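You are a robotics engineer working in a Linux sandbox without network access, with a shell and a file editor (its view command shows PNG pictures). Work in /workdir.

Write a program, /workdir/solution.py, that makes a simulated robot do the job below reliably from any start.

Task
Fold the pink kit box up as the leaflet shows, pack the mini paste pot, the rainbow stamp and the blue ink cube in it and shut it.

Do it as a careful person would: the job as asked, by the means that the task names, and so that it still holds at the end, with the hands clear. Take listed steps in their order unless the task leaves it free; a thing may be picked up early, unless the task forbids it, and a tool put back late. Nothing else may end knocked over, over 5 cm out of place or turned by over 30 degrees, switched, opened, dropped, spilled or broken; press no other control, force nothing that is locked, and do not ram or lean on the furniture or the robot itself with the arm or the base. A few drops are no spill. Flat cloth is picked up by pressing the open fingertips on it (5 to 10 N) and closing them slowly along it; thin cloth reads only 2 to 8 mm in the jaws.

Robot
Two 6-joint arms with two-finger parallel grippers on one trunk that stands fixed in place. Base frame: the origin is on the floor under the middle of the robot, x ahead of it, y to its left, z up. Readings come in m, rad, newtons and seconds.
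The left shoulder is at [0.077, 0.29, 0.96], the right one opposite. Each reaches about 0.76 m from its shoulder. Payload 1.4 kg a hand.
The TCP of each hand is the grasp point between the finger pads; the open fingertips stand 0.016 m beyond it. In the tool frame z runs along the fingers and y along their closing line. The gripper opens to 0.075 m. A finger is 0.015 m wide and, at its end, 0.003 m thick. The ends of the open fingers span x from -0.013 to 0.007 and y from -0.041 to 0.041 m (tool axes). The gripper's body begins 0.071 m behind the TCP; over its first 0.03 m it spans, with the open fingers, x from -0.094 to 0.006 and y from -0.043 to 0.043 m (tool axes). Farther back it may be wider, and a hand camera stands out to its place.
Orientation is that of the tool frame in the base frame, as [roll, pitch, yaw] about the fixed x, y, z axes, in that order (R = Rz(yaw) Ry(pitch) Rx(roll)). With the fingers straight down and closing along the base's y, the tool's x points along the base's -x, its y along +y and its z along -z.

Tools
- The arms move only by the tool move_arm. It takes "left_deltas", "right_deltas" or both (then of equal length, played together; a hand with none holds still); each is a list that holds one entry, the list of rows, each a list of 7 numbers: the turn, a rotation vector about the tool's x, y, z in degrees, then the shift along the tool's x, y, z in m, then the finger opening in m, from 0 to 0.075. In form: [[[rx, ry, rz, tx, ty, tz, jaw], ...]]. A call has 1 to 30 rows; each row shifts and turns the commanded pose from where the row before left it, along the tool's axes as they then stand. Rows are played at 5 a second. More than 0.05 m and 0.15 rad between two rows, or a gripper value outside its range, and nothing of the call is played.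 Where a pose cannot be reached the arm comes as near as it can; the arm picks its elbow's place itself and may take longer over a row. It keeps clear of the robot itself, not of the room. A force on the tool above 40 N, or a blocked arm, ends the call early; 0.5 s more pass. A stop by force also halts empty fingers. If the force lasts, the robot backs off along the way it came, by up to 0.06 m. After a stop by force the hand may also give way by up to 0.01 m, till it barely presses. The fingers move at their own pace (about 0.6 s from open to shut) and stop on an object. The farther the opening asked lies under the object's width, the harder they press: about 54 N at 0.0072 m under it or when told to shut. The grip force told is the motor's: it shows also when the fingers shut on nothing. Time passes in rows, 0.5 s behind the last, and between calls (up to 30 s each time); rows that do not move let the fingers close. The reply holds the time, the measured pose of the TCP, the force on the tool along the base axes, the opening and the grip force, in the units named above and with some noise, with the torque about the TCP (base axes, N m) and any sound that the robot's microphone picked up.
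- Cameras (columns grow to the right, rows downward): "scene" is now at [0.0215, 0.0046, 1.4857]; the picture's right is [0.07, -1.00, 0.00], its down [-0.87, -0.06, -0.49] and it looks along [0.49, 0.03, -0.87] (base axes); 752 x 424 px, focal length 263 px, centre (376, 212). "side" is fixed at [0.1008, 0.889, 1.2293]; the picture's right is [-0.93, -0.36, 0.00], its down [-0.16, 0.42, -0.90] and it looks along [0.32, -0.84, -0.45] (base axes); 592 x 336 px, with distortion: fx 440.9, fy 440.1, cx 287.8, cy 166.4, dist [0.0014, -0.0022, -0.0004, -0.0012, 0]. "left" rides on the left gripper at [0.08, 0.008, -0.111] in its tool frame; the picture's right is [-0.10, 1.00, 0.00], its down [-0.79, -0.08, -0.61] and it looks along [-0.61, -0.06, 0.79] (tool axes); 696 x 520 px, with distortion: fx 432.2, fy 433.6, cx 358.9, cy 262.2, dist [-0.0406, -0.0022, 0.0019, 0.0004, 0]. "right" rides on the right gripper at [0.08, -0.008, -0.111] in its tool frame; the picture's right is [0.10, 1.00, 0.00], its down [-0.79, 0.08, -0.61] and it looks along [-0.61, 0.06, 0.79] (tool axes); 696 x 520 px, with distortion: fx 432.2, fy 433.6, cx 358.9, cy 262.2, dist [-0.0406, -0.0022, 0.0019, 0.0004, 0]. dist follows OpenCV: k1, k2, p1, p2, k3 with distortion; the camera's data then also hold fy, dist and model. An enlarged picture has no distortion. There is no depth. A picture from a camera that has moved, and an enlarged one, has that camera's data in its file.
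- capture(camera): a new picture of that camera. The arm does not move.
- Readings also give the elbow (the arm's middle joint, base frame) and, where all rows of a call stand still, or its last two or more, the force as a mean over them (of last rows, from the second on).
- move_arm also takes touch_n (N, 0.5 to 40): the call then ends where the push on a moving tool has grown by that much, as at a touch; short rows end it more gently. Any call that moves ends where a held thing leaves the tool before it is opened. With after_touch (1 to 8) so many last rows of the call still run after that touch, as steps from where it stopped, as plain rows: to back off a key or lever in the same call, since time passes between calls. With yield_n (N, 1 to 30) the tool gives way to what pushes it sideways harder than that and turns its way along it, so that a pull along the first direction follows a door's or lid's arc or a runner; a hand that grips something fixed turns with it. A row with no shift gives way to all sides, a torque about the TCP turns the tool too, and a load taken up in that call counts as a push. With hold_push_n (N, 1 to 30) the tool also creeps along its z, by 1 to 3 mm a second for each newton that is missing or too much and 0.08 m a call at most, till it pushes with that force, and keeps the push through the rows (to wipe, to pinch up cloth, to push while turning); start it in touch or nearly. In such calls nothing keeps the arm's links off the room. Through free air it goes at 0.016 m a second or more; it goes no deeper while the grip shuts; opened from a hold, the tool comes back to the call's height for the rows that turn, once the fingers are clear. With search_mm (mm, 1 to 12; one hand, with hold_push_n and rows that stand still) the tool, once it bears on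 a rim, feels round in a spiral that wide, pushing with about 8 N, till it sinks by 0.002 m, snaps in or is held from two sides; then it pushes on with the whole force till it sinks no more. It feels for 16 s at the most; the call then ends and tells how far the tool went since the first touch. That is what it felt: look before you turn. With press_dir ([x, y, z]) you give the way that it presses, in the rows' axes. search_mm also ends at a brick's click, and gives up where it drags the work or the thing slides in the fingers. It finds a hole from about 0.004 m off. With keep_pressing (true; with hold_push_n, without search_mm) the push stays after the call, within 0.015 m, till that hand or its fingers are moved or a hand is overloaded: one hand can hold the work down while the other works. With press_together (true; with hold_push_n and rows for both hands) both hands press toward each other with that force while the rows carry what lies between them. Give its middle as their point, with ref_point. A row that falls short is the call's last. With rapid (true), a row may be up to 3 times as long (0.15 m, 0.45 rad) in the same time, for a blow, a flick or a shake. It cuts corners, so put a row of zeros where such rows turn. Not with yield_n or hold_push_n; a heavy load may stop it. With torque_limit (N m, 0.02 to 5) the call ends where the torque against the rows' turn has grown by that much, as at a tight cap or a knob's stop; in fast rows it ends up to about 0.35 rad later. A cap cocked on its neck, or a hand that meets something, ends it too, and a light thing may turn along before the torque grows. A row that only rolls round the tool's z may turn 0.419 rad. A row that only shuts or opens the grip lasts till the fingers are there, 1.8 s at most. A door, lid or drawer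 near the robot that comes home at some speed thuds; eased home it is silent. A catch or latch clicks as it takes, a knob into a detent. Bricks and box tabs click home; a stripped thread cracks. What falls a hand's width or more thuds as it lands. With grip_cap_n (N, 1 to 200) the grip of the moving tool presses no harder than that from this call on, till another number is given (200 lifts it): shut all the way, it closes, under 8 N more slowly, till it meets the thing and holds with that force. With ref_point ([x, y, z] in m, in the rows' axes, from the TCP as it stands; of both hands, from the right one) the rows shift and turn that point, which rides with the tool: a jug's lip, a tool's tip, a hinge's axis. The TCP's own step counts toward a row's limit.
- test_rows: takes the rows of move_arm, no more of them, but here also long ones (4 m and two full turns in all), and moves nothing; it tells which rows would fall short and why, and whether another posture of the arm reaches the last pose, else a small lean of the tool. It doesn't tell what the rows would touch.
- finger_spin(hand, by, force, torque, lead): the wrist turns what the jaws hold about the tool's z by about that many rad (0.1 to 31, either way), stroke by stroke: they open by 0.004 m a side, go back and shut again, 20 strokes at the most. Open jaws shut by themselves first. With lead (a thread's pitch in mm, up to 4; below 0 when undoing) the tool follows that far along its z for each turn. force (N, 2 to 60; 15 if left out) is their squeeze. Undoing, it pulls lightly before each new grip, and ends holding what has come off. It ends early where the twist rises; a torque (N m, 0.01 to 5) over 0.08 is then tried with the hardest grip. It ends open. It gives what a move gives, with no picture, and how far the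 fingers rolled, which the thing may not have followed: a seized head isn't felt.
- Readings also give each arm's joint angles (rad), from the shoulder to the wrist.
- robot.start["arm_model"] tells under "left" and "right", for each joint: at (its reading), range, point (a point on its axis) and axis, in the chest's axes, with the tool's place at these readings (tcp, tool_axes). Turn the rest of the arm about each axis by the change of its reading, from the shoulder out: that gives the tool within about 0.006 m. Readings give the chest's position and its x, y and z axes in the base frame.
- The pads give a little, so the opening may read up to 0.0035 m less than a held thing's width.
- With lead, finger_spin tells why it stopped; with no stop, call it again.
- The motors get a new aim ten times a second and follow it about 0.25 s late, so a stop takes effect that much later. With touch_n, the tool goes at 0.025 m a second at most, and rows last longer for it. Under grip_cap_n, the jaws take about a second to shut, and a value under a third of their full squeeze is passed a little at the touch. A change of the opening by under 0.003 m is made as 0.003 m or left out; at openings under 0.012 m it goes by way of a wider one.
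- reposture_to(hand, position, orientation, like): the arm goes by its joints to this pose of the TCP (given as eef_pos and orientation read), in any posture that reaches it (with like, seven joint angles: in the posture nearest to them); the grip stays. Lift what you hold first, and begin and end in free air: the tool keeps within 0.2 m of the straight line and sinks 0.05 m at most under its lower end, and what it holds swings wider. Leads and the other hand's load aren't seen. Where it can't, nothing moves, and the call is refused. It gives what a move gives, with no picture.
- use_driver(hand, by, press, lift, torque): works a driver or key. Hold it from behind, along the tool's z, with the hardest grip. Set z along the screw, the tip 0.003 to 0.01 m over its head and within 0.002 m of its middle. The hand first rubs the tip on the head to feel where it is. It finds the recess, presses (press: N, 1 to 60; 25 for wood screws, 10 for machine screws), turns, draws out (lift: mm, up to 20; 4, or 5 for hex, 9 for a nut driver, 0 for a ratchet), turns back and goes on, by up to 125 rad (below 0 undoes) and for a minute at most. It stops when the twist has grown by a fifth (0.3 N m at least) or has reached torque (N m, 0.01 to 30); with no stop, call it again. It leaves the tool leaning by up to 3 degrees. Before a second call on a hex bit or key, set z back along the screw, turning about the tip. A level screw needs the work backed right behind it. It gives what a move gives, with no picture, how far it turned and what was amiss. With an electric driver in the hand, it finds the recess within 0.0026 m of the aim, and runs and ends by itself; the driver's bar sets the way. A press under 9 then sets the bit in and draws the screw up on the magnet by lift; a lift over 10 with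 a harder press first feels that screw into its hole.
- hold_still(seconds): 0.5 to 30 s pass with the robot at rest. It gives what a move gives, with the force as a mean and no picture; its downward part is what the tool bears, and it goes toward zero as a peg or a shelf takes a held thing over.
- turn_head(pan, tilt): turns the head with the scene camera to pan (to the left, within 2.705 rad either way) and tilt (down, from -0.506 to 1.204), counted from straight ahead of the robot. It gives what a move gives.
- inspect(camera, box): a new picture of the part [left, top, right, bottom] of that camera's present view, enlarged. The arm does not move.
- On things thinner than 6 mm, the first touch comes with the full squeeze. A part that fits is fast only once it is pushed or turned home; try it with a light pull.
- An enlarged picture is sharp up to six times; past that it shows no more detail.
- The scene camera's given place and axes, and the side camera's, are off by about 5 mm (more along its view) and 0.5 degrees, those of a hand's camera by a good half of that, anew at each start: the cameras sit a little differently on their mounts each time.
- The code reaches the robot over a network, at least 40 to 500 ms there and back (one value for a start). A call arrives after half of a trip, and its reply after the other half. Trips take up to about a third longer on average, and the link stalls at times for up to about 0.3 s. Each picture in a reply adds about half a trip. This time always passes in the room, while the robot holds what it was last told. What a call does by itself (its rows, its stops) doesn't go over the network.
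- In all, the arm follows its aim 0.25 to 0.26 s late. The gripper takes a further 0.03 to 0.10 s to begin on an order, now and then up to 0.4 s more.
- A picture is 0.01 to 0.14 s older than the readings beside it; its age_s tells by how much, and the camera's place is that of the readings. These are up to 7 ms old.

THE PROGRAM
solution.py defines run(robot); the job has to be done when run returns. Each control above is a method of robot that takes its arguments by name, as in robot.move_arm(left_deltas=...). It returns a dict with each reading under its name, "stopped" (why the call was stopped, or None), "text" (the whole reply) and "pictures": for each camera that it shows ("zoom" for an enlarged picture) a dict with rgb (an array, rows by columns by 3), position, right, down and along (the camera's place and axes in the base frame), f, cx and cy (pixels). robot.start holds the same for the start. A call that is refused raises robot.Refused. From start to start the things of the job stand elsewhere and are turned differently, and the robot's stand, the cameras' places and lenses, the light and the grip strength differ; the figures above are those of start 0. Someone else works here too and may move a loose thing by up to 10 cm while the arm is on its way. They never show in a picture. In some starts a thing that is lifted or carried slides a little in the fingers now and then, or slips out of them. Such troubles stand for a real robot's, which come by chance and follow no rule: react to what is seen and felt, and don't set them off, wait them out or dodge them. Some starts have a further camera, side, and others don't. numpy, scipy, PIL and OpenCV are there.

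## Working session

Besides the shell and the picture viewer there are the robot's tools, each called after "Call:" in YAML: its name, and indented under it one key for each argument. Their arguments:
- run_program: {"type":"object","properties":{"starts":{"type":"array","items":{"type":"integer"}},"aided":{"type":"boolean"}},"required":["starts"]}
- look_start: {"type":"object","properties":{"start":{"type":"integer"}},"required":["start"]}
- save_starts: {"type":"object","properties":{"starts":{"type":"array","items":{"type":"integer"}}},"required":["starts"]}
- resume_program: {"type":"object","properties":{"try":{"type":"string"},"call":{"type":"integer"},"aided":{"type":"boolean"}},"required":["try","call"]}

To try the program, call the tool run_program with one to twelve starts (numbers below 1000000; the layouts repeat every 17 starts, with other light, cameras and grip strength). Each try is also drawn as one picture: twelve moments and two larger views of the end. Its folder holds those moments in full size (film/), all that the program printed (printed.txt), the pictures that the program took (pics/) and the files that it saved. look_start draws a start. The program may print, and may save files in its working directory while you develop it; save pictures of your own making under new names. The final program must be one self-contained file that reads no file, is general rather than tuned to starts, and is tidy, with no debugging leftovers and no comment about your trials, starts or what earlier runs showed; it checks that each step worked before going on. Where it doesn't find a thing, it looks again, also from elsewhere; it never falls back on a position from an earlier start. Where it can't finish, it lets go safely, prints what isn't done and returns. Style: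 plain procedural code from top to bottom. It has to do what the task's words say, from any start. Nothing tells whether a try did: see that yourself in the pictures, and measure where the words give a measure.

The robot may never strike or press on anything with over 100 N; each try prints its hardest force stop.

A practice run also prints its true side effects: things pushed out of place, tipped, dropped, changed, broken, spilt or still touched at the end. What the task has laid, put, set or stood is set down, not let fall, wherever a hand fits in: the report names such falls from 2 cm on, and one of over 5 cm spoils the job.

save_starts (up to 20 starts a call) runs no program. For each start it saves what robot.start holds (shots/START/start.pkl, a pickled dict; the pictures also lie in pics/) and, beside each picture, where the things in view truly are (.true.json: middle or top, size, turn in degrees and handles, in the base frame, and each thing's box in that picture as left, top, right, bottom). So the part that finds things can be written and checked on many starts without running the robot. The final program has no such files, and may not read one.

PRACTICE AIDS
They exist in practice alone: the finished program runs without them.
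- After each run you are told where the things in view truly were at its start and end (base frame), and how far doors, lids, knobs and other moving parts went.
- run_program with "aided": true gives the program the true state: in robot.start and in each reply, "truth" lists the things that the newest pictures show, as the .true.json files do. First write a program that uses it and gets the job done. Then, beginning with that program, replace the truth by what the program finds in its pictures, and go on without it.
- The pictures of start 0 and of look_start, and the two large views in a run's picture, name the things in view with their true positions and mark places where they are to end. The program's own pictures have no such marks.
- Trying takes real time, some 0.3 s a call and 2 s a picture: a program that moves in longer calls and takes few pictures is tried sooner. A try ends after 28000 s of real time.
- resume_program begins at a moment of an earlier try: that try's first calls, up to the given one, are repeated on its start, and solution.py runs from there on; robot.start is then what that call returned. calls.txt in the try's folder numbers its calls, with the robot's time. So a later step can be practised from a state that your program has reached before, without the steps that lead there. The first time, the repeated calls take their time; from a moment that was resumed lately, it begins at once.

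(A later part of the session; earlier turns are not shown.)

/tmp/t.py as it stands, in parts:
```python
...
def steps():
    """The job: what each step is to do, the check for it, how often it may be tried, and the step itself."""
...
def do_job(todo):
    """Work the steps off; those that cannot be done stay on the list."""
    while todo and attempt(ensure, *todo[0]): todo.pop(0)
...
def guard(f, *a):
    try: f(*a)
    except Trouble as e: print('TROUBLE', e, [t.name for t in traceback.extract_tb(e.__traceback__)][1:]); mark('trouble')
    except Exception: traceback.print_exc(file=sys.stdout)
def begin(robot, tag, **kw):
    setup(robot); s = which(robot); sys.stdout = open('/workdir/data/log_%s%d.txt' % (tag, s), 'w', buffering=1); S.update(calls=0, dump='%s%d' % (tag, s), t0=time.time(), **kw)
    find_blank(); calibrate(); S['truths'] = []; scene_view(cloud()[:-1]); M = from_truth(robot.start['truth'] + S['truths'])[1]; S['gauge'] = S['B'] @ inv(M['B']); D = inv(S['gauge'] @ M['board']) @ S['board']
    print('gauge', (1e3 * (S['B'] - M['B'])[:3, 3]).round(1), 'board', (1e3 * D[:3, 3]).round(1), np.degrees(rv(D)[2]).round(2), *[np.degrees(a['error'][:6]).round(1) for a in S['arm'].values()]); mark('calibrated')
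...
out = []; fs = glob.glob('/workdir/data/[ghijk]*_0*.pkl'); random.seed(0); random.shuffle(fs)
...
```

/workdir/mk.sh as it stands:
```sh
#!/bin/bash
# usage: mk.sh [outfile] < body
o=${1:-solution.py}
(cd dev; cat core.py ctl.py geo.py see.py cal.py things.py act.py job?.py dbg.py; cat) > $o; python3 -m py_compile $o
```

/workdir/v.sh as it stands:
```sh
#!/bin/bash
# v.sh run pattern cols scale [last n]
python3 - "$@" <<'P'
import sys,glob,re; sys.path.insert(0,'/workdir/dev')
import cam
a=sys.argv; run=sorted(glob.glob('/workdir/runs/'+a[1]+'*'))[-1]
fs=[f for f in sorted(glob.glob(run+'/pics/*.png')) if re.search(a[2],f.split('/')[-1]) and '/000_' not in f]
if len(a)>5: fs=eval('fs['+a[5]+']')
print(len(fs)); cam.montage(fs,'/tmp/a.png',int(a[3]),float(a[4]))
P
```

```bash
cd /workdir/dev; cat dbg.py
```

```text
import sys, time, pickle, copy, traceback; sys.path.insert(0, "/workdir/dev")
np.set_printoptions(precision=4, suppress=True, linewidth=200)
short = lambda n: ''.join(w[0] for w in n.split()) if n != 'flap' else 'flap'
def note(*a):
    if S.get('verbose', 1): print(*[round(float(x), 3) if isinstance(x, (float, np.floating)) else x for x in a])
def logcall(control, reply):
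    S['calls'] = S.get('calls', 0) + 1
    if control in ('capture', 'inspect'):
        S.setdefault('pics', []).append(dict(next(iter(reply['pictures'].values())))); S.setdefault('truths', []).extend(reply.get('truth') or [])
    for l in reply['text'].split('\n'):
        if 'heard' in l: print('HEARD', S['calls'], l)
    if reply['stopped']: print('STOP', S['calls'], reply['stopped'])
def from_truth(t):
    t = {a['name'].replace('pink kit box ', '').replace('lid flap', 'flap'): a for a in t}; ang = {n: t[n]['now'] for n in PANELS if n in t and 'now' in t[n]}; out = {}
    if 'pink kit box' in t:
        b = t['pink kit box']; B0 = poses(turns(Z, b['yaw']), np.array(b['centre']) - 0.001 * Z); flat = b['tilt'] == 0 and b['centre'][2] < 0.7395
        if flat: B0[2, 3] = 0.738
        ns = [n for n in PANELS if n in t and 'pivot' in t[n]]; mk = lambda x: B0 @ nudge(x * [1 - flat, 1 - flat, 1, 1, 1, 1 - flat])
        def res(x):
            F = frames(mk(x), {**S['ang'], **ang}); out = list(tf(mk(x), [0, 0, CARD / 2]) - b['centre'])
            for n in ns:
                d = tf(inv(F[PANELS[n][0]]), t[n]['pivot']) - np.r_[PANELS[n][1], CARD / 2]; c = np.cross(np.r_[PANELS[n][2], 0], Z)
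                out += list(d - c * (d @ c) * ('ear' in n or 'wing' in n))
            return np.r_[out, x * 1e-3]
        out['B'] = mk(least_squares(res, np.zeros(6)).x)
    if 'black project board' in t: b = t['black project board']; out['board'] = poses(turns(Z, b['yaw'] + 90), np.r_[b['centre'][:2], 0.738])
    for n in SIZES:
        if n in t: out[n] = poses(turns(Z, t[n]['yaw']), np.array(t[n]['centre']) - SIZES[n][2] / 2 * Z)
    return ang, {k: S.get('gauge', np.eye(4)) @ M for k, M in out.items()}
def errors(ang, M, prior, seen=SIZES):
    out = []; bad = []; tot = lambda A, n: A[n] + A.get('wall top', S['ang']['wall top']) * (n == 'inner wall')
    if 'B' in M:
        D = inv(M['B']) @ S['B']; d, r = apart(M['B'], S['B']); p = apart(M['B'], prior['B']); out.append('B %.0f/%.1f>%.0f/%.1f' % (1e3 * p[0], p[1], 1e3 * d, r))
        if d > 0.004 or r > 3: bad.append('B'); out.append('%s%s' % ((D[:3, 3] * 1e3).round().astype(int).tolist(), np.degrees(rv(D)).round().astype(int).tolist()))
    for n in ang:
        e = abs(tot(S['ang'], n) - tot(ang, n))
        if n != 'wall top' and e > 3: out.append('%s %.0f>%.0f(%.0f)' % (short(n), tot(prior['ang'], n), tot(S['ang'], n), tot(ang, n))); bad += [n] * bool(e > 7)
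    for n in SIZES:
        if n in M:
            c = [0, 0, SIZES[n][2] / 2]; d = np.linalg.norm(tf(S['things'][n], c) - tf(M[n], c)) if n in S['things'] else 1
            if d > 0.004: out.append('%s %.0f%s' % (n.split()[-1], 1e3 * d, '' if n in seen else '?')); bad += [n] * bool(d > 0.008 and n in seen)
    return ' '.join(out), bad
def snapshot():
    s = {k: v for k, v in S.items() if k not in ('robot', 'pics', 'truths', 'scene', 'r')}; s['r'] = {k: v for k, v in S['r'].items() if k not in ('pictures', 'truth')}
    if 'scene' in S: s['scene'] = {**S['scene'], 'rgb': S['scene']['rgb'].shape}
    return copy.deepcopy(s)
def restore(s, robot=None):
    S.clear(); S.update(copy.deepcopy(s), robot=robot); S.setdefault('again', 0); S.setdefault('dazzled', set()); S.setdefault('lie', dict.fromkeys(SIZES, 0)); S.setdefault('lost', set()); S.setdefault('aloft', set()); S.setdefault('carrying', False); S['scene']['rgb'] = np.zeros(S['scene']['rgb'], np.uint8)
real_look = look
def look(*hands):
    if S.get('fake'): return list(SIZES)
    prior = snapshot(); S['pics'] = []; S['truths'] = []; seen = real_look(*hands); who = [t.name for t in traceback.extract_stack()][-4:-1]
    ang, M = from_truth(S['truths'])
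    if 'gauge' not in S and 'B' in M: M = {k: S['B'] @ inv(M['B']) @ v for k, v in M.items()}
    text, bad = errors(ang, M, prior, seen); print('LOOK', S['calls'], ''.join(h[0] for h in hands), 'H' * len(S['held']), text, 'BAD' * bool(bad))
    if S.get('dump'):
        for p in S['pics']: p['png'] = cv2.imencode('.png', p.pop('rgb'))[1]
        pickle.dump(dict(pics=S['pics'], prior=prior, ang=ang, M=M, hands=hands, who=who), open('/workdir/data/%s_%04d.pkl' % (S['dump'], S['calls']), 'wb'))
    if S.get('crutch'):
        for n in bad:
            if n == 'B': S['B'] = M[n]
            elif n in SIZES: S['things'][n] = M[n]
            else: S['ang'].update({k: ang[k] for k in ([n, 'wall top'] if n == 'inner wall' else [n]) if k in ang})
    return seen
def mark(what):
    if S.get('fake') or S.get('marked') == S['calls']: return
    S['marked'] = S['calls']; S['step'] = what; print('OK', what, S['calls'], ' '.join('%s=%.0f' % (short(n), a) for n, a in S['ang'].items() if abs(a) > 2), '%.0fs' % (time.time() - S.get('t0', 0)))
    pickle.dump(snapshot(), open('/workdir/state/%s_%d.pkl' % (S.get('dump'), S['calls']), 'wb'))
def load(robot, name):
    restore(pickle.load(open('/workdir/state/%s.pkl' % name, 'rb')), robot); S['t0'] = time.time();  S.setdefault('seen', dict(S['ang']))
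def resume(robot, name, tag, **kw):
    load(robot, name); s = name.split('_')[0].lstrip('abcdefghijklmnopqrstuvwxyz'); S.update(dump=tag + s, **kw); sys.stdout = open('/workdir/data/log_%s%s.txt' % (tag, s), 'w', buffering=1)
def angles(*cameras):
    S['truths'] = []
    for c in cameras or ['scene']: call('capture', camera=c)
    ang, M = from_truth(S['truths']); S['pics'] = []; d, r = apart(M['B'], S['B']) if 'B' in M else (0, 0)
    return ' '.join('%s=%.0f' % (short(n), a) for n, a in ang.items() if abs(a) > 2 and short(n) in S.get('show', short(n)).split()) + ' B %.0f/%.0f' % (1e3 * d, r)
def rep(h, tag=''):
    if not S.get('fake'): print(' ', tag, S['calls'], *(miss(h) * 1e3).round(0).astype(int), 'g%.1f' % (1e3 * gap(h)), angles() if tag in S.get('reps', []) else '')
def which(robot):
    import shots
    p = np.array([a for a in robot.start['truth'] if a['name'] == 'pink kit box'][0]['centre'])
    return int(np.argmin([np.linalg.norm(p - shots.truth(s)['pink kit box']['centre']) for s in range(17)]))
class Fake:
    def __init__(self, s):
        import shots; self.start = shots.start(s)
def fake(s):
    global send, settle, dwell, anchor
    import shots
    def send(cmds, **kw):
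        for h, c in cmds.items():
            a = S['arm'][h]; a['cmd'], a['jaw'] = c[-1]; a['q'] = a['aim']; S['r'][h + '_finger_gap'] = max(0.036 if kw.get('grip_cap_n') == 15 or S['carrying'] else 0.002, a['jaw'])
        S['rows'] = S.get('rows', 0) + len(c)
    settle = anchor = lambda *a, **k: None; dwell = lambda s: S.update(heard='click')
    if isinstance(s, str): load(None, s)
    else:
        S.clear(); setup(Fake(s)); S['ang'] = dict(FLAT); M = from_truth(shots.truth(s).values())[1]; S.update(B=M['B'], board=M['board'], missing=set())
        S['things'] = {n: resting(*tf(inv(S['board']), M[n][:3, 3])[:2, None], np.degrees(rv(inv(S['board']) @ M[n])[2:]))[0] for n in SIZES}
    S['fake'] = 1
def rest_of(what=None):
    names = [s[0] for s in steps()]; return steps()[names.index(S['step']) + 1 if what is None else [what in n for n in names].index(True):]
def guard(f, *a):
    try: f(*a)
    except Trouble as e: print('TROUBLE', e, [t.name for t in traceback.extract_tb(e.__traceback__)][1:]); mark('trouble')
    except Exception: traceback.print_exc(file=sys.stdout)
def begin(robot, tag, **kw):
    setup(robot); s = which(robot); sys.stdout = open('/workdir/data/log_%s%d.txt' % (tag, s), 'w', buffering=1); S.update(calls=0, dump='%s%d' % (tag, s), t0=time.time(), **kw)
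    find_blank(); calibrate(); S['truths'] = []; scene_view(cloud()[:-1]); M = from_truth(robot.start['truth'] + S['truths'])[1]; S['gauge'] = S['B'] @ inv(M['B']); D = inv(S['gauge'] @ M['board']) @ S['board']
    print('gauge', (1e3 * (S['B'] - M['B'])[:3, 3]).round(1), 'board', (1e3 * D[:3, 3]).round(1), np.degrees(rv(D)[2]).round(2), *[np.degrees(a['error'][:6]).round(1) for a in S['arm'].values()]); mark('calibrated')
```

```bash
cd /workdir; ./v.sh 073_start3067 '^(367|368|385|386|431|433|447|448|503|522|523|568)_' 4 0.5; sed -n 340,420p runs/073_start3067/calls.txt | tr '\n' ';'; cat runs/073_start3067/pics/386_right.json | head -c 600
```

```text
12
340 749.6 s inspect;341 750.0 s capture;342 753.9 s move_arm;343 755.5 s move_arm;344 756.7 s move_arm;345 757.8 s move_arm;346 759.0 s move_arm;347 760.2 s move_arm;348 761.9 s move_arm;349 763.6 s move_arm;350 764.9 s move_arm;351 770.7 s move_arm;352 772.4 s hold_still;353 773.5 s move_arm;354 774.5 s move_arm;355 776.2 s hold_still;356 777.6 s move_arm;357 779.0 s move_arm;358 780.7 s hold_still;359 782.0 s move_arm;360 783.2 s move_arm;361 784.8 s move_arm;362 785.9 s move_arm;363 787.3 s move_arm;364 788.9 s move_arm;365 790.6 s hold_still;366 792.0 s move_arm;367 793.1 s move_arm;368 794.1 s move_arm;369 795.1 s move_arm;370 796.1 s move_arm;371 797.1 s move_arm;372 798.0 s move_arm;373 799.0 s move_arm;374 800.4 s move_arm;375 802.0 s move_arm;376 803.0 s move_arm;377 805.4 s move_arm;378 806.6 s move_arm;379 807.7 s move_arm;380 810.2 s move_arm;381 814.9 s move_arm;382 818.7 s move_arm;383 819.7 s reposture_to;384 819.9 s inspect;385 820.3 s capture;386 820.8 s capture;387 825.9 s move_arm;388 830.6 s move_arm;389 830.9 s inspect;390 831.3 s capture;391 834.3 s move_arm;392 836.1 s move_arm;393 837.1 s move_arm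;394 838.0 s move_arm;395 839.2 s move_arm;396 840.1 s move_arm;397 841.1 s move_arm;398 842.5 s move_arm;399 846.6 s move_arm;400 846.9 s inspect;401 847.3 s capture;402 851.1 s move_arm;403 852.0 s move_arm;404 853.6 s move_arm;405 854.7 s move_arm;406 855.9 s move_arm;407 857.1 s move_arm;408 858.2 s move_arm;409 859.4 s move_arm;410 860.5 s move_arm;411 861.5 s move_arm;412 862.6 s move_arm;413 864.4 s hold_still;414 865.6 s move_arm;415 867.0 s move_arm;416 868.8 s hold_still;417 870.1 s move_arm;418 871.7 s move_arm;419 873.4 s hold_still;420 874.8 s move_arm;{"position": [0.3826, -0.1758, 0.9102], "right": [-0.4018, 0.6494, 0.6455], "down": [0.8068, -0.0822, 0.585], "along": [0.433, 0.7559, -0.4909], "f": 432.2, "cx": 358.9, "cy": 262.2, "fy": 433.6, "dist": [-0.0406, -0.0022, 0.0019, 0.0004, 0], "model": "radial", "age_s": 0.036}
```

View /tmp/a.png

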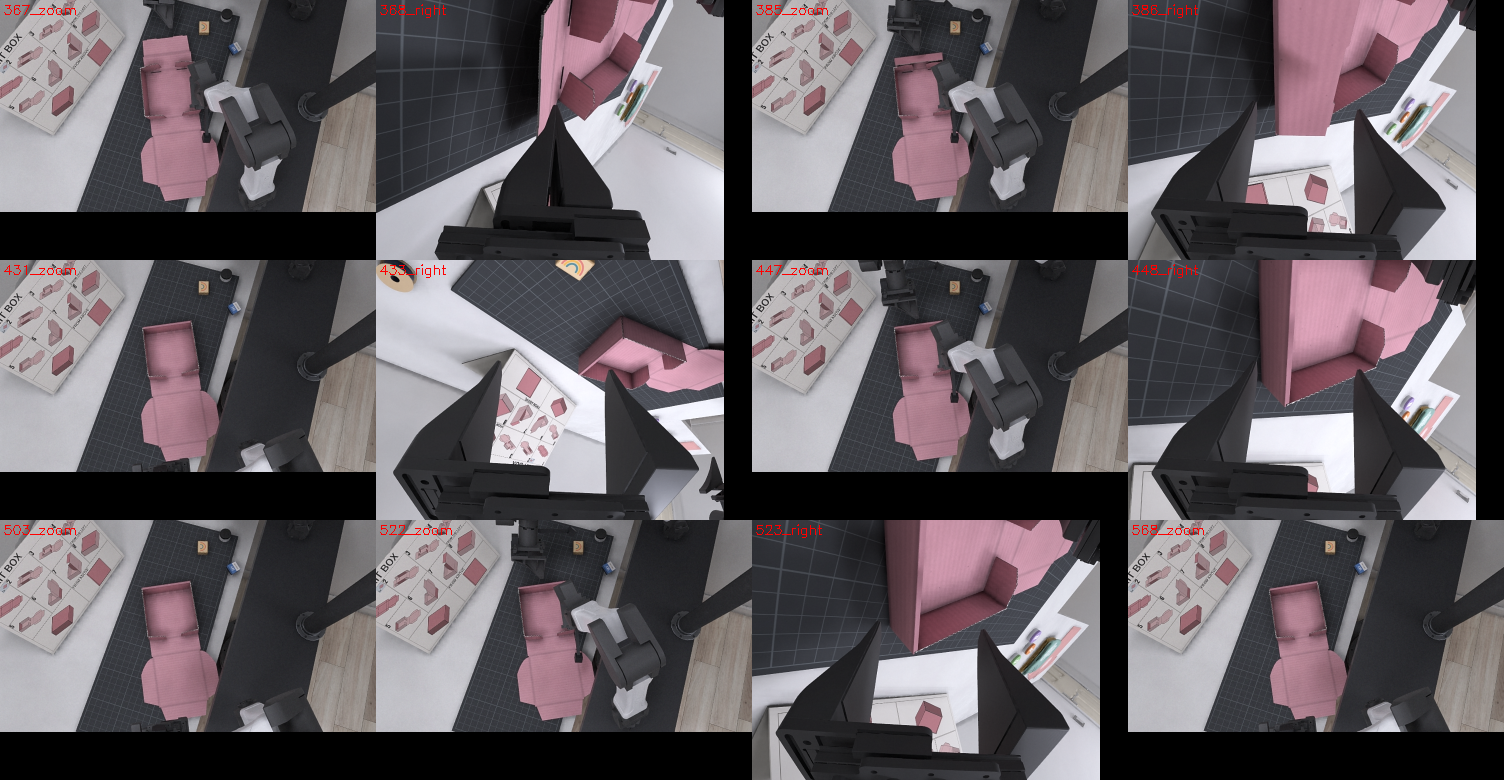

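```bash
cd /workdir; for f in data/log_[i-l]*.txt; do python3 - $f <<'E'
import sys,re
L=open(sys.argv[1]).read().split('\n'); out=[]
for i,l in enumerate(L):
    if l.startswith('HEARD') and 'click' in l:
        nxt=[x for x in L[i+1:] if x.startswith('  ')][:1]; prv=[x for x in L[:i] if x.startswith('  ')][-1:]
        out.append('%s|%s|%s'%(' '.join(prv[0].split()[:2]) if prv else '', l.split()[1], ' '.join(nxt[0].split()[:2]) if nxt else ''))
if out: print(sys.argv[1][9:-4], out)
E
done; grep -h HEARD data/log_l*.txt | cut -c1-200 | head
```

```text
j1 ['shut 401|407|down 408']
j11 ['shut 412|418|down 419']
j16 ['open 400|411|pressed 412']
j9 ['shut 351|357|down 358']
l0 ['shut 341|347|down 348']
l12 ['open 342|353|pressed 354']
l14 ['shut 382|388|down 389']
l15 ['shut 349|355|down 356']
HEARD 347 heard: click, click
HEARD 353 heard: click, click
HEARD 388 heard: click, click
HEARD 355 heard: click, click
```

```bash
cd /workdir/dev; cat act.py job4.py
```

```text
# ---- moves -----------------------------------------------------------------------------
REST = {'left': poses(turns(Z, -65) @ turns(Y, -20) @ DOWN, np.array([0.25, 0.44, 0.95])), 'right': poses(turns(Z, 45) @ turns(Y, -28) @ DOWN, np.array([0.31, -0.27, 0.98]))}
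BALL = np.array([0.001, 0, 0.0125])  # the middle of the shut fingers' end
def posture(h, G):
    return ik(S['arm'][h], G, postures(h, G))
def clearance(h, Q, jaw, near, rival, shy=0, least=-1):
    """How freely the arm stands at each of the joint angles Q; it stops short once some are under `least`."""
    G = fk(S['arm'][h], Q); balls = arm_balls(h, G, jaw); fixed = np.minimum(room_gap(h, G, balls, shy), balls[:, TIPS, 2].min(1) - S['board'][2, 3] - 0.004)
    if (fixed < least).any(): return fixed
    clear, away = gaps(G, balls, jaw, near, rival).T
    return np.minimum.reduce([fixed + np.maximum(0, fixed - 0.003), clear, away / 2 - 0.007])
def detours(h, q, *around):
    """Free postures near the joint angles q."""
    a = S['arm'][h]; M = fk(a, q); R = M[:3, :3]; home = Y * np.sign(a['point'][0, 1])
    C = [poses(turn, M[:3, 3] + up * Z + aside * home - back * R[:, 2]) for aside, back in ((0, 0), (0, 0.05), (0.12, 0)) for up in (0, 0.05, 0.11, 0.18) for turn in (R, R @ Rv(rv(R.T @ DOWN) / 2))]
    Q = np.vstack([postures(h, np.array(C[2:] + [REST[h]])), q + np.random.default_rng(0).normal(size=(80, 6)) * [0.35, 0.3, 0.3, 0.3, 0.3, 0.4]]); Q = Q[margin(a, Q, 'safe') > 0.07]
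    return list(Q[clearance(h, Q, *around) > 0.015][:30])
def free_way(h, G, *around):
    """Joint angles that lead through free air to the pose G, by way of other postures where something stands between."""
    a = S['arm'][h]
    nodes = [a['aim'], posture(h, G)]; ends = clearance(h, np.array(nodes), *around); known = {}
    def price(i, j):
        if (i, j) not in known:
            Q = joint_path([nodes[i], nodes[j]], 0.04); own = (ends - 0.002 + 0.02 * np.maximum(0, cdist(Q, nodes[:2], 'chebyshev') - 0.2)).min(1); least = np.minimum(0.003, own)
            clear = clearance(h, Q, *around, least); known[i, j] = 200 * max(0, (np.minimum(0.02, own) - clear).max()) if (clear >= least).all() else np.inf
        return known[i, j]
    way, score = [0, 1], price(0, 1)
    if score > 0:
        nodes += detours(h, nodes[0], *around); n = len(nodes); nodes += detours(h, nodes[1], *around); far = cdist(*[np.array(nodes) * [2, 2, 2, 1, 1, 0.5]] * 2, 'chebyshev') + 0.1; score += far[0, 1]
        ways = [[0, i, 1] for i in range(2, len(nodes))] + [[0, i, j, 1] for i in range(2, n) for j in range(n, len(nodes))]
        for w in sorted(ways, key=lambda w: far[w[:-1], w[1:]].sum()):
            total = far[w[:-1], w[1:]].sum()
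            for i, j in [(w[0], w[1]), (w[-2], w[-1]), (w[1], w[2])][:len(w) - 1]:
                if total < score: total += price(i, j)
            if total < score: way, score = w, total
    if score == np.inf: note('ends', ends, len(nodes)); raise Trouble('the %s hand finds no free way' % h)
    return [nodes[i] for i in way[1:]]
def travel(h, G, jaw=None):
    """Swing to the pose G; if the robot finds the way too near its body, take a wider one."""
    a = S['arm'][h]; jaw = a['jaw'] if jaw is None else jaw; around = max(jaw, gap(h) * (jaw == a['jaw'])), cloud(), rival_of(h)
    for shy in (0, 0.012, 0.025):
        way = free_way(h, G, *around, shy)
        if jaw < a['jaw'] - 0.003: grip(h, jaw)
        try: return swing(h, way, jaw)
        except Trouble as trouble:
            if 'body' not in str(trouble) or shy > 0.02: raise
def leave(h):
    """Draw a hand away from the box along the freest straight line."""
    A = aim(h); jaw = S['arm'][h]['jaw']; near = cloud(); a, b, d = grid([-0.8, -0.4, 0, 0.4, 0.8], [-0.8, -0.4, 0, 0.4, 0.8], [0.05, 0.08])
    way = np.c_[a, b, -np.ones(len(a))] @ A[:3, :3].T; way = unit(np.vstack([way, way + Z])) * np.r_[d, d][:, None]
    G = moved(A, way[:, None] * np.array([0.15, 0.3, 0.5, 0.75, 1])[:, None]); clear = hand_gap(G, jaw, near[np.linalg.norm(near - A[:3, 3], axis=1) < 0.25])
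    cost = (np.maximum(0, [0.004, 0.006, 0.01, 0.015, 0.025] - clear) * [600, 400, 200, 100, 100]).sum(1) + np.where(way[:, 2] < 0, np.inf, 0) + 0.3 * np.tile(np.hypot(a, b), 2)
    i, score = best(h, G[:, 2:], jaw, cost, near, -0.01)
    line(**{h: G[i if score < np.inf else (cost + 30 * np.maximum(0, 0.05 - room(h, G).min(1))).argmin(), -1]})
def resting_now(h):
    return np.abs(aim(h) - REST[h]).max() < 0.01
def rest(h):
    """Bring a hand to its place beside the work."""
    if not resting_now(h): travel(h, REST[h], 0.075 * (hand_gap(aim(h), 0.075, cloud()) > 0.01) or None)
def view_poses(h, target, far):
    """Poses from which a hand's camera sees a point past its fingers, and the way that it then looks."""
    R = stances(49)[0]; mount = S['arm'][h]['mount']; way = R @ unit(mount[:3, :3] @ [0, -0.25, 1])
    return poses(R, target - far * way, mount[:3, 3]), way
def view(h, target):
    """Look at a point from aslant with a hand's camera."""
    G, way = view_poses(h, target, 0.3); cost = 10 * np.abs(0.85 + way[:, 2]) + 0.2 * np.abs(postures(h, G) - S['arm'][h]['aim']).max(1)
    travel(h, G[choose('look', h, G[:, None], 0.075, cost, need=0.03)], 0.075)
    return look(h)
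def look_again(name, h, most=0.02):
    """Look from close by; gives the shift that a plan for this panel or thing needs."""
    was = panel(name); seen = look(h); off = np.linalg.norm(tf(panel(name), DOTS[name]) - tf(was, DOTS[name]), axis=1).max()
    if name in SIZES and name not in seen: lose(name); raise Trouble('the %s is not to be seen' % name)
    if off > most: raise Trouble('the %s lies %.0f mm from where it was expected' % (name, 1000 * off))
    return panel(name) @ inv(was)
def bear(h, push, way):
    """Add to a hand's push until its fingertip has truly come as far along `way` as it is aimed."""
    for _ in range(4):
        short = -miss(h) @ way
        if abs(short) < 0.001: break
        push = push + way * np.clip(200 * short + 0.5 * np.sign(short), -2, 2); press(h, push)
def press(h, push=(0, 0, 0), rows=2):
    """Push without moving, or stop pushing."""
    line(**{h: [aim(h)] * rows}, push={h: push})
# ---- holding the box down with shut fingers ---------------------------------------------------
def pin_spots(name, backing=None):
    """Poses in which shut fingers stand on a flat panel, and their cost; with `backing`, their shank touches that side's top edge."""
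    R, lean = stances(49); at, out, along = crease(name); G = poses(R, at + (CARD / 2 + 0.003) * Z, BALL); steps = np.arange(-2, 3) * 0.025
    s, r, k = grid(np.arange(-4, 5) * 0.016, [0], range(len(R))) if backing else grid(steps, steps if name == 'floor' else [0.02, 0.028], range(len(R))); k = k.astype(int)
    if backing:
        side = tf(fold(backing, min(86, S['ang'][backing] + 3)), DOTS[backing]); _, out, along = crease(backing)
        for _ in range(9): G = moved(G, hand_gap(G, 0, side)[:, None] * out)
    G = moved(G[k], s[:, None] * along + r[:, None] * out); cost = lean[k] / 40 + 6 * np.hypot(s, r)
    if backing: cost[hand_gap(G, 0, side[(side[:, 2] > 0.048) & (np.abs(side[:, 1]) < 0.072)]) > 0.0015] = np.inf
    return panel(name) @ G, cost
def pin_plan(h, spots, rival, near):
    """Where shut fingers best hold a panel down, clear of the other arm's coming motion."""
    G, cost = spots; away = nearest(tf(G, [-0.03, 0, -0.11]), rival[::3, :3])
    cost = cost + 25 * np.maximum(0, 0.17 - away) + np.where((on_board(tf(G, TIP)) > 0.012) & may_push(h, G, -18 * Z), 0, np.inf)
    G = np.stack([moved(G, 0.075 * Z), G], 1); i, score = best(h, G, 0, cost, near, rival=rival)
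    return G[i], score
def with_pin(hands, G, jaw, cost, near, states=(), name='floor', backing=None):
    """The best of the motions G that leaves the other hand room to hold a panel: score, hand, index and the other hand's poses."""
    found = (np.inf, None, 0, None); body = tf(G[:, G.shape[1] // 2], [-0.044, 0, -0.15])[:, 1] - S['B'][1, 3]
    spots = pin_spots(name, backing); around = [cloud([name]), np.vstack([cloud([name, backing], *s) for s in [state(), *states]])]
    for h in hands:
        across = np.maximum(0, 0.15 + body * (1 if h == 'right' else -1)); tried = set()
        for shy in (2, 12, 40):
            i, score = best(h, G, jaw, cost + shy * across, near, 0.002, [], 30); score -= shy * across[i]
            if score >= found[0] or i in tried: continue
            P, more = pin_plan(other(h), spots, swept(h, G[i], jaw), around); tried.add(i)
            if score + more < found[0]: found = (score + more, h, i, P)
    return found
def pin(h, G, force=16):
    """Set shut fingers down at G and press."""
    line(**{h: moved(G, 0.008 * Z)}, step=0.02); settle(h, 0.002); line(**{h: G}, step=0.004); press(h, -force * Z, 3)
def unpin(h):
    press(h, rows=3); line(**{h: moved(aim(h), 0.075 * Z)}, step=0.02)
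# ---- holding the box by a panel -----------------------------------------------------------------
def pinches(name, along, depth, slant):
    """Grips on a panel's faces, in the flat frame: `along` its crease, `depth` from it, fingers at a slant; both ways round."""
    at, out, axis = crease(name); along, depth, slant, flip = grid(along, depth, slant, [0, 180]); R = turns(Z, slant) @ np.array([axis, Z, -out]).T @ turns(Z, flip)
    return poses(R, at + along[:, None] * axis + depth[:, None] * out), along, slant
def wall_grips(name):
    """Grips over a wall's top edge, and their cost."""
    G, along, slant = pinches(name, np.arange(-0.06, 0.061, 0.015), [0.036], np.arange(-50, 51, 10))
    return moved(G, 0.0023 * Z * (name == 'front wall')), np.abs(slant) / 40 + 8 * np.abs(along)
def hold_motions(name, states, grips):
    """Motions that take a panel as it now is and bring it through the states, and the points that they have to keep clear of."""
    states = [state()] + states; G = panel_path(name, states) @ grips[:, None]
    return np.concatenate([backed(G[:, :1], 0.05), G], 1), [cloud(FRONT if name in FRONT else [name], *s) for s in states[:1] + states]
def can_follow(h, states):
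    """Whether a hand can keep its present grip through these states of the box."""
    name, held = S['held'][h]; G, near = hold_motions(name, states, held[None])
    return best(h, G[:, 1:], 0.006, 0, near[1:], 0.001)[1] < 6
def took(h, name):
    """Note how a hand, as it truly stands, holds a panel."""
    a = S['arm'][h]; a.update(aim=a['q'], push=np.zeros(3))
    if gap(h) < 0.0005: S['held'].pop(h, None); raise Trouble('the %s hand holds nothing of the %s' % (h, name))
    G = inv(panel(name)) @ aim(h); y = Z * np.sign(G[2, 1])
    S['held'][h] = (name, poses(Rv(np.cross(G[:3, 1], y)) @ G[:3, :3], np.r_[G[:2, 3], CARD / 2 + 0.0023 * (name == 'front wall')]))
def grasp(h, name, G, jaw=0.03):
    """Take a panel by its faces at G, as corrected by a look from close by."""
    travel(h, backed(G, 0.045), jaw); G = look_again(name, h) @ G
    line(**{h: backed(G, 0.032)}); settle(h, 0.0015); line(**{h: G}, step=0.007); settle(h, 0.0015); grip(h, 0, 200); took(h, name); rep(h, 'held')
def hold(wall, states, hands=H, y=None):
    """Have a wall in a grip that can bring the box through the states; a grip that will not do is changed."""
    for h in list(S['held']):
        if can_follow(h, states): return h
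        let_go(h); rest(h); look(h)
    grips, cost = wall_grips(wall); G, near = hold_motions(wall, states, grips)
    if y is not None: cost = cost + 25 * np.abs(grips[:, 1, 3] - y)
    (i, score), h = min([(best(h, G, 0.012, cost, near, 0.002, []), h) for h in hands], key=lambda plan: plan[0][1]); note('hold', wall, h, score)
    if score == np.inf: raise Trouble('no hand finds a grip on the ' + wall)
    rest(other(h)); grasp(h, wall, G[i, 1])
    return h
def follow(states, push={}):
    """Bring the box through the states with the hands that hold it."""
    ways = {h: [] for h in S['held']}
    for B, ang in states:
        n = int((max(abs(ang[k] - S['ang'][k]) for k in ang) + apart(B, S['B'])[1]) / 8) + 1
        steps = [(between(S['B'], B, t), {k: S['ang'][k] * (1 - t) + ang[k] * t for k in ang}) for t in np.arange(1, n + 1) / n]
        for h, (name, held) in S['held'].items(): ways[h] += list(panel_path(name, steps) @ held)
        S['B'], S['ang'] = B, dict(ang)
    line(step=0.012, turn=4, push=push, **ways)
    for h in ways:
        if gap(h) < 0.0005: raise Trouble('the %s has slipped out of the %s hand' % (S['held'].pop(h)[0], h))
def let_go(h):
    """Set the box down unless the other hand has it, open the fingers and draw back."""
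    if len(S['held']) == 1 and lifted(): attempt(follow, [state(lying())])
    S['held'].pop(h, None); press(h); grip(h, 0.024); leave(h)
# ---- the lid ---------------------------------------------------------------------------------
def tray_at(yaw, pitch=0):
    """The tray's pose while the lid is worked on: on the board before the robot, or tipped onto its front edge."""
    p = np.array([0.38, 0.03, 0]) + np.clip(yaw - 5, 0, 20) * np.array([0.001, -0.0015, 0]); p += S['board'][:3, 0] * max(0, -0.095 - tf(inv(S['board']), p)[0]); B = poses(turns(Z, yaw) @ turns(X, pitch), p)
    return moved(B, (S['board'][2, 3] + 0.003 * (pitch > 0) - tf(B, DOTS['floor'] - CARD / 2 * Z)[:, 2].min()) * Z)
# the pinch (along the crease, from it, slant, which way round); the way and the end (tray's yaw, back wall, lid, the panel itself); seconds to wait
TWISTS = {'right lid wing': ((-0.062, 0.038, 90, 1), [(28, 87, 0, 20), (28, 65, 15, 90), (31, 47, 28, 166)], (22, 30, 12, 93), 8),
          'left lid wing': ((0.059, 0.039, -78, 0), [(25, 48, 14, 75), (25, 53, 14, 166)], (18, 32, 8, 93), 8),
          'flap': ((0.007, 0.029, 30, 1), [(15, 30, 8, 70), (5, 25, 8, 115)], (5, 22, 8, 60), 2)}
def roomiest(name, pinch, states, cost, back=0):
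    """The state of the box in which the left hand best pinches a panel, and can be drawn `back` from it; its wrist keeps away from the arm's foot."""
    G = panel_path(name, states) @ pinch; G = np.stack([G, backed(G, back)], 1); away = np.linalg.norm((tf(G, WRIST) - S['arm']['left']['point'][0])[..., :2], axis=-1).min(1)
    return states[choose('turn the ' + name, 'left', G, 0.02, cost + 20 * np.maximum(0, 0.16 - away), np.zeros((1, 3)), rival=[])]
def twist(name):
    """The right hand tips the tray so that the left one can pinch a wing or the flap, and turn it well past its place."""
    (along, depth, slant, flip), way, kept, seconds = TWISTS[name]; now = dict(S['ang']); pinch = pinches(name, [along], [depth], [slant])[0][flip]
    more, higher = grid([0, -4, 4], [0, -4, 4, -8, -14]); pitches = np.arange(4, 58, 3)
    tipped = lambda: roomiest(name, pinch, [state(tray_at(25, p)) for p in pitches], np.abs(pitches - 30) / 100, 0.045)
    def at(yaw, back, lid, deg, drawn=0):
        states = [state(tray_at(yaw + a), {'back wall': back + b, 'lid': lid, name: deg}) for a, b in zip(more, higher)]
        return roomiest(name, pinch, states, np.hypot(more, higher) / 10, drawn)
    lift = lambda: [state(moved(S['B'], 0.004 * Z)), state(moved(tray_at(25), 0.004 * Z)), tipped()]
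    hold('front wall', lift() + [state(tray_at(25, 50)), at(*way[-1])], ['right']); rest('left'); follow(lift())
    unsure('back wall', 'lid'); view('left', tf(panel('lid'), [0, 0.24, 0])); rep('right', 'shown'); follow([tipped()])
    grasp('left', name, panel(name) @ pinch, 0.04); unsure('flap'); pinch = S['held']['left'][1]
    follow([at(*w) for w in way if w[3] > now[name] + 10 or now['back wall'] < 10]); rep('left', 'turned'); dwell(seconds); follow([at(*kept, 0.045)])
    del S['held']['left']; grip('left', 0.02); line(left=backed(aim('left'), 0.045)); S['ang'].update({'back wall': 22, 'lid': 7})
def poke_motions(states, depth):
    """Motions in which shut fingers, at a steady lean, stay against the lid's outer face `depth` from its crease; their cost, and the way they push."""
    at, out, axis = crease('lid'); F = panel_path('lid', states); n = F[:, :3, 2]; R, lean = stances(61); s, k = grid([-0.02, 0, 0.02], range(len(R))); k = k.astype(int); R, lean = R[k], lean[k]
    P = tf(F, (at + depth[:, None] * out + s[:, None, None] * axis)[:, :, None])[:, :, 0]; facing = R[:, :, 2] @ n.T; off = 0.0043 + 0.03 * np.maximum(0, 0.3 - facing)
    cost = lean / 60 + 8 * np.abs(s) + 3 * np.maximum(0, 0.7 - facing[:, -1]) + 6 * np.maximum(0, -0.1 - facing[:, 0]) + 2 * np.abs(R[:, :, 0] @ S['B'][:3, 1])
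    return poses(R[:, None], P - off[..., None] * n, BALL), cost, n
def tuck_motions():
    """Motions in which the side of a shut finger takes the flap's tip round without slipping, and then stands on the front wall."""
    states = [state(ang={'flap': t}) for t in np.linspace(S['ang']['flap'], 106, 6)]; tip = tf(panel_path('flap', states), [0, 0.3422, CARD / 2]); B = S['B']
    lean, slant, flip = grid([14, 20], [-20, -10, 0, 10, 20], [0, 180]); R = B[:3, :3] @ turns(X, lean) @ turns(Y, slant) @ turns(Z, flip) @ DOWN
    G = poses(R[:, None], tip[None], np.c_[0 * lean + 0.001, 0.0045 * np.sign(R[:, :, 1] @ B[:3, 1]), 0 * lean + 0.003][:, None]); end = poses(R, tf(B, [0, -0.0765, 0.0605]), BALL)
    G = np.concatenate([moved(G[:, :1], 0.02 * Z - 0.025 * B[:3, 1]), moved(G[:, :1], -0.012 * B[:3, 1]), G, end[:, None]], 1)
    return G, np.abs(slant) / 20 + lean / 40, [cloud()] * 2 + [cloud(['flap'], *s) for s in states + states[-1:]]
def shut_lid():
    """The left fingertip brings the lid up and over, the right one guides the flap in, and the left one presses the lid home."""
    at = lambda back, lid: state(ang={'back wall': back, 'lid': lid}); b, l = S['ang']['back wall'], S['ang']['lid']; was = S['B']
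    states = [at(b + (90 - b) * t, l + (24 - l) * t) for t in np.linspace(0, 1, 7)] + [at(90, t) for t in (30, 36, 42, 48, 55, 62, 67, 72, 76, 80, 85, 90)]
    G, cost, n = poke_motions(states, np.interp(range(len(states)), [6, 12], [0.142, 0.115])); some = [0, 3, 6, 10, 12, 18]; start = backed(moved(G[:, :1], -0.012 * n[0]), 0.05)
    i = choose('shut the lid', 'left', np.concatenate([start, G[:, some]], 1), 0, cost, [cloud()] + [cloud(['lid'], *states[j]) for j in some], 0.001, []); G, start = G[i], start[i, 0]
    grips, cost = wall_grips('front wall'); P, near = hold_motions('front wall', states[6:7], grips)
    P = P[choose('hold the tray', 'right', P, 0.012, cost, near, 0.002, swept('left', G[some[:3]], 0)), 1]
    grasp('right', 'front wall', P); follow([state()], {'right': -10 * Z}); travel('left', start, 0); look_again('lid', 'left'); D = S['B'] @ inv(was); G = D @ G
    line(left=backed(D @ start, -0.05))
    for a, b in ((0, 4), (4, 7)): line(left=list(G[a:b]), step=0.012, push={'left': n[b - 1]})
    S['ang'].update({'back wall': 90, 'lid': 24}); rep('left', 'rise'); let_go('right'); rest('right')
    for a, b, push in ((7, 9, 1.5), (9, 11, 1.5), (11, 13, 0.8)):
        line(left=list(G[a:b]), step=0.008, push={'left': push * n[b]}); rep('left', 'fall')
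        if np.linalg.norm(miss('left')) > 0.012: raise Trouble('the lid jams')
    S['ang']['lid'] = 62; was = S['B']; look('right'); Q, cost, near = tuck_motions(); i = choose('tuck the flap in', 'right', Q, 0, cost, near, 0.001)
    travel('right', Q[i, 0], 0); look_again('flap', 'right'); Q = tuck_motions()[0][i]; G = S['B'] @ inv(was) @ G; y = S['B'][:3, 1]; line(right=Q[1]); settle('right', 0.0015)
    for k, push in ((2, 0.5), (4, 1.5), (6, 2.5)): line(right=list(Q[k:k + 2]), step=0.004, push={'right': push * y}); rep('right', 'flap')
    line(left=list(G[13:15]), right=[between(Q[7], Q[8], 0.5), Q[8]], step=0.004, push={'right': 2.5 * y, 'left': -2 * Z}); rep('right', 'end'); bear('right', 2.5 * y, y)
    line(left=list(G[15:17]), step=0.003, push={'left': -4 * Z}); rep('left', 'in'); line(right=moved(aim('right'), 0.01 * Z - 0.03 * y), step=0.005)
    line(left=list(G[17:]), step=0.003, push={'left': -5 * Z}); press('left', -12 * Z, 3); rep('left', 'pressed'); dwell(3)
    press('left'); line(left=moved(G[-1], 0.05 * Z), step=0.005); S['ang'].update({'lid': 92, 'flap': 88})
```

```bash
cd /workdir; cat > dev/plain.txt <<'E'
def run(robot):
    guard(lambda: (begin(robot, 'm', reps=[]), do_job(steps())))
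E
./mk.sh < dev/plain.txt; ./v.sh 073_start3062 '.' 4 0.5 '-16:'
```

```text
16
```

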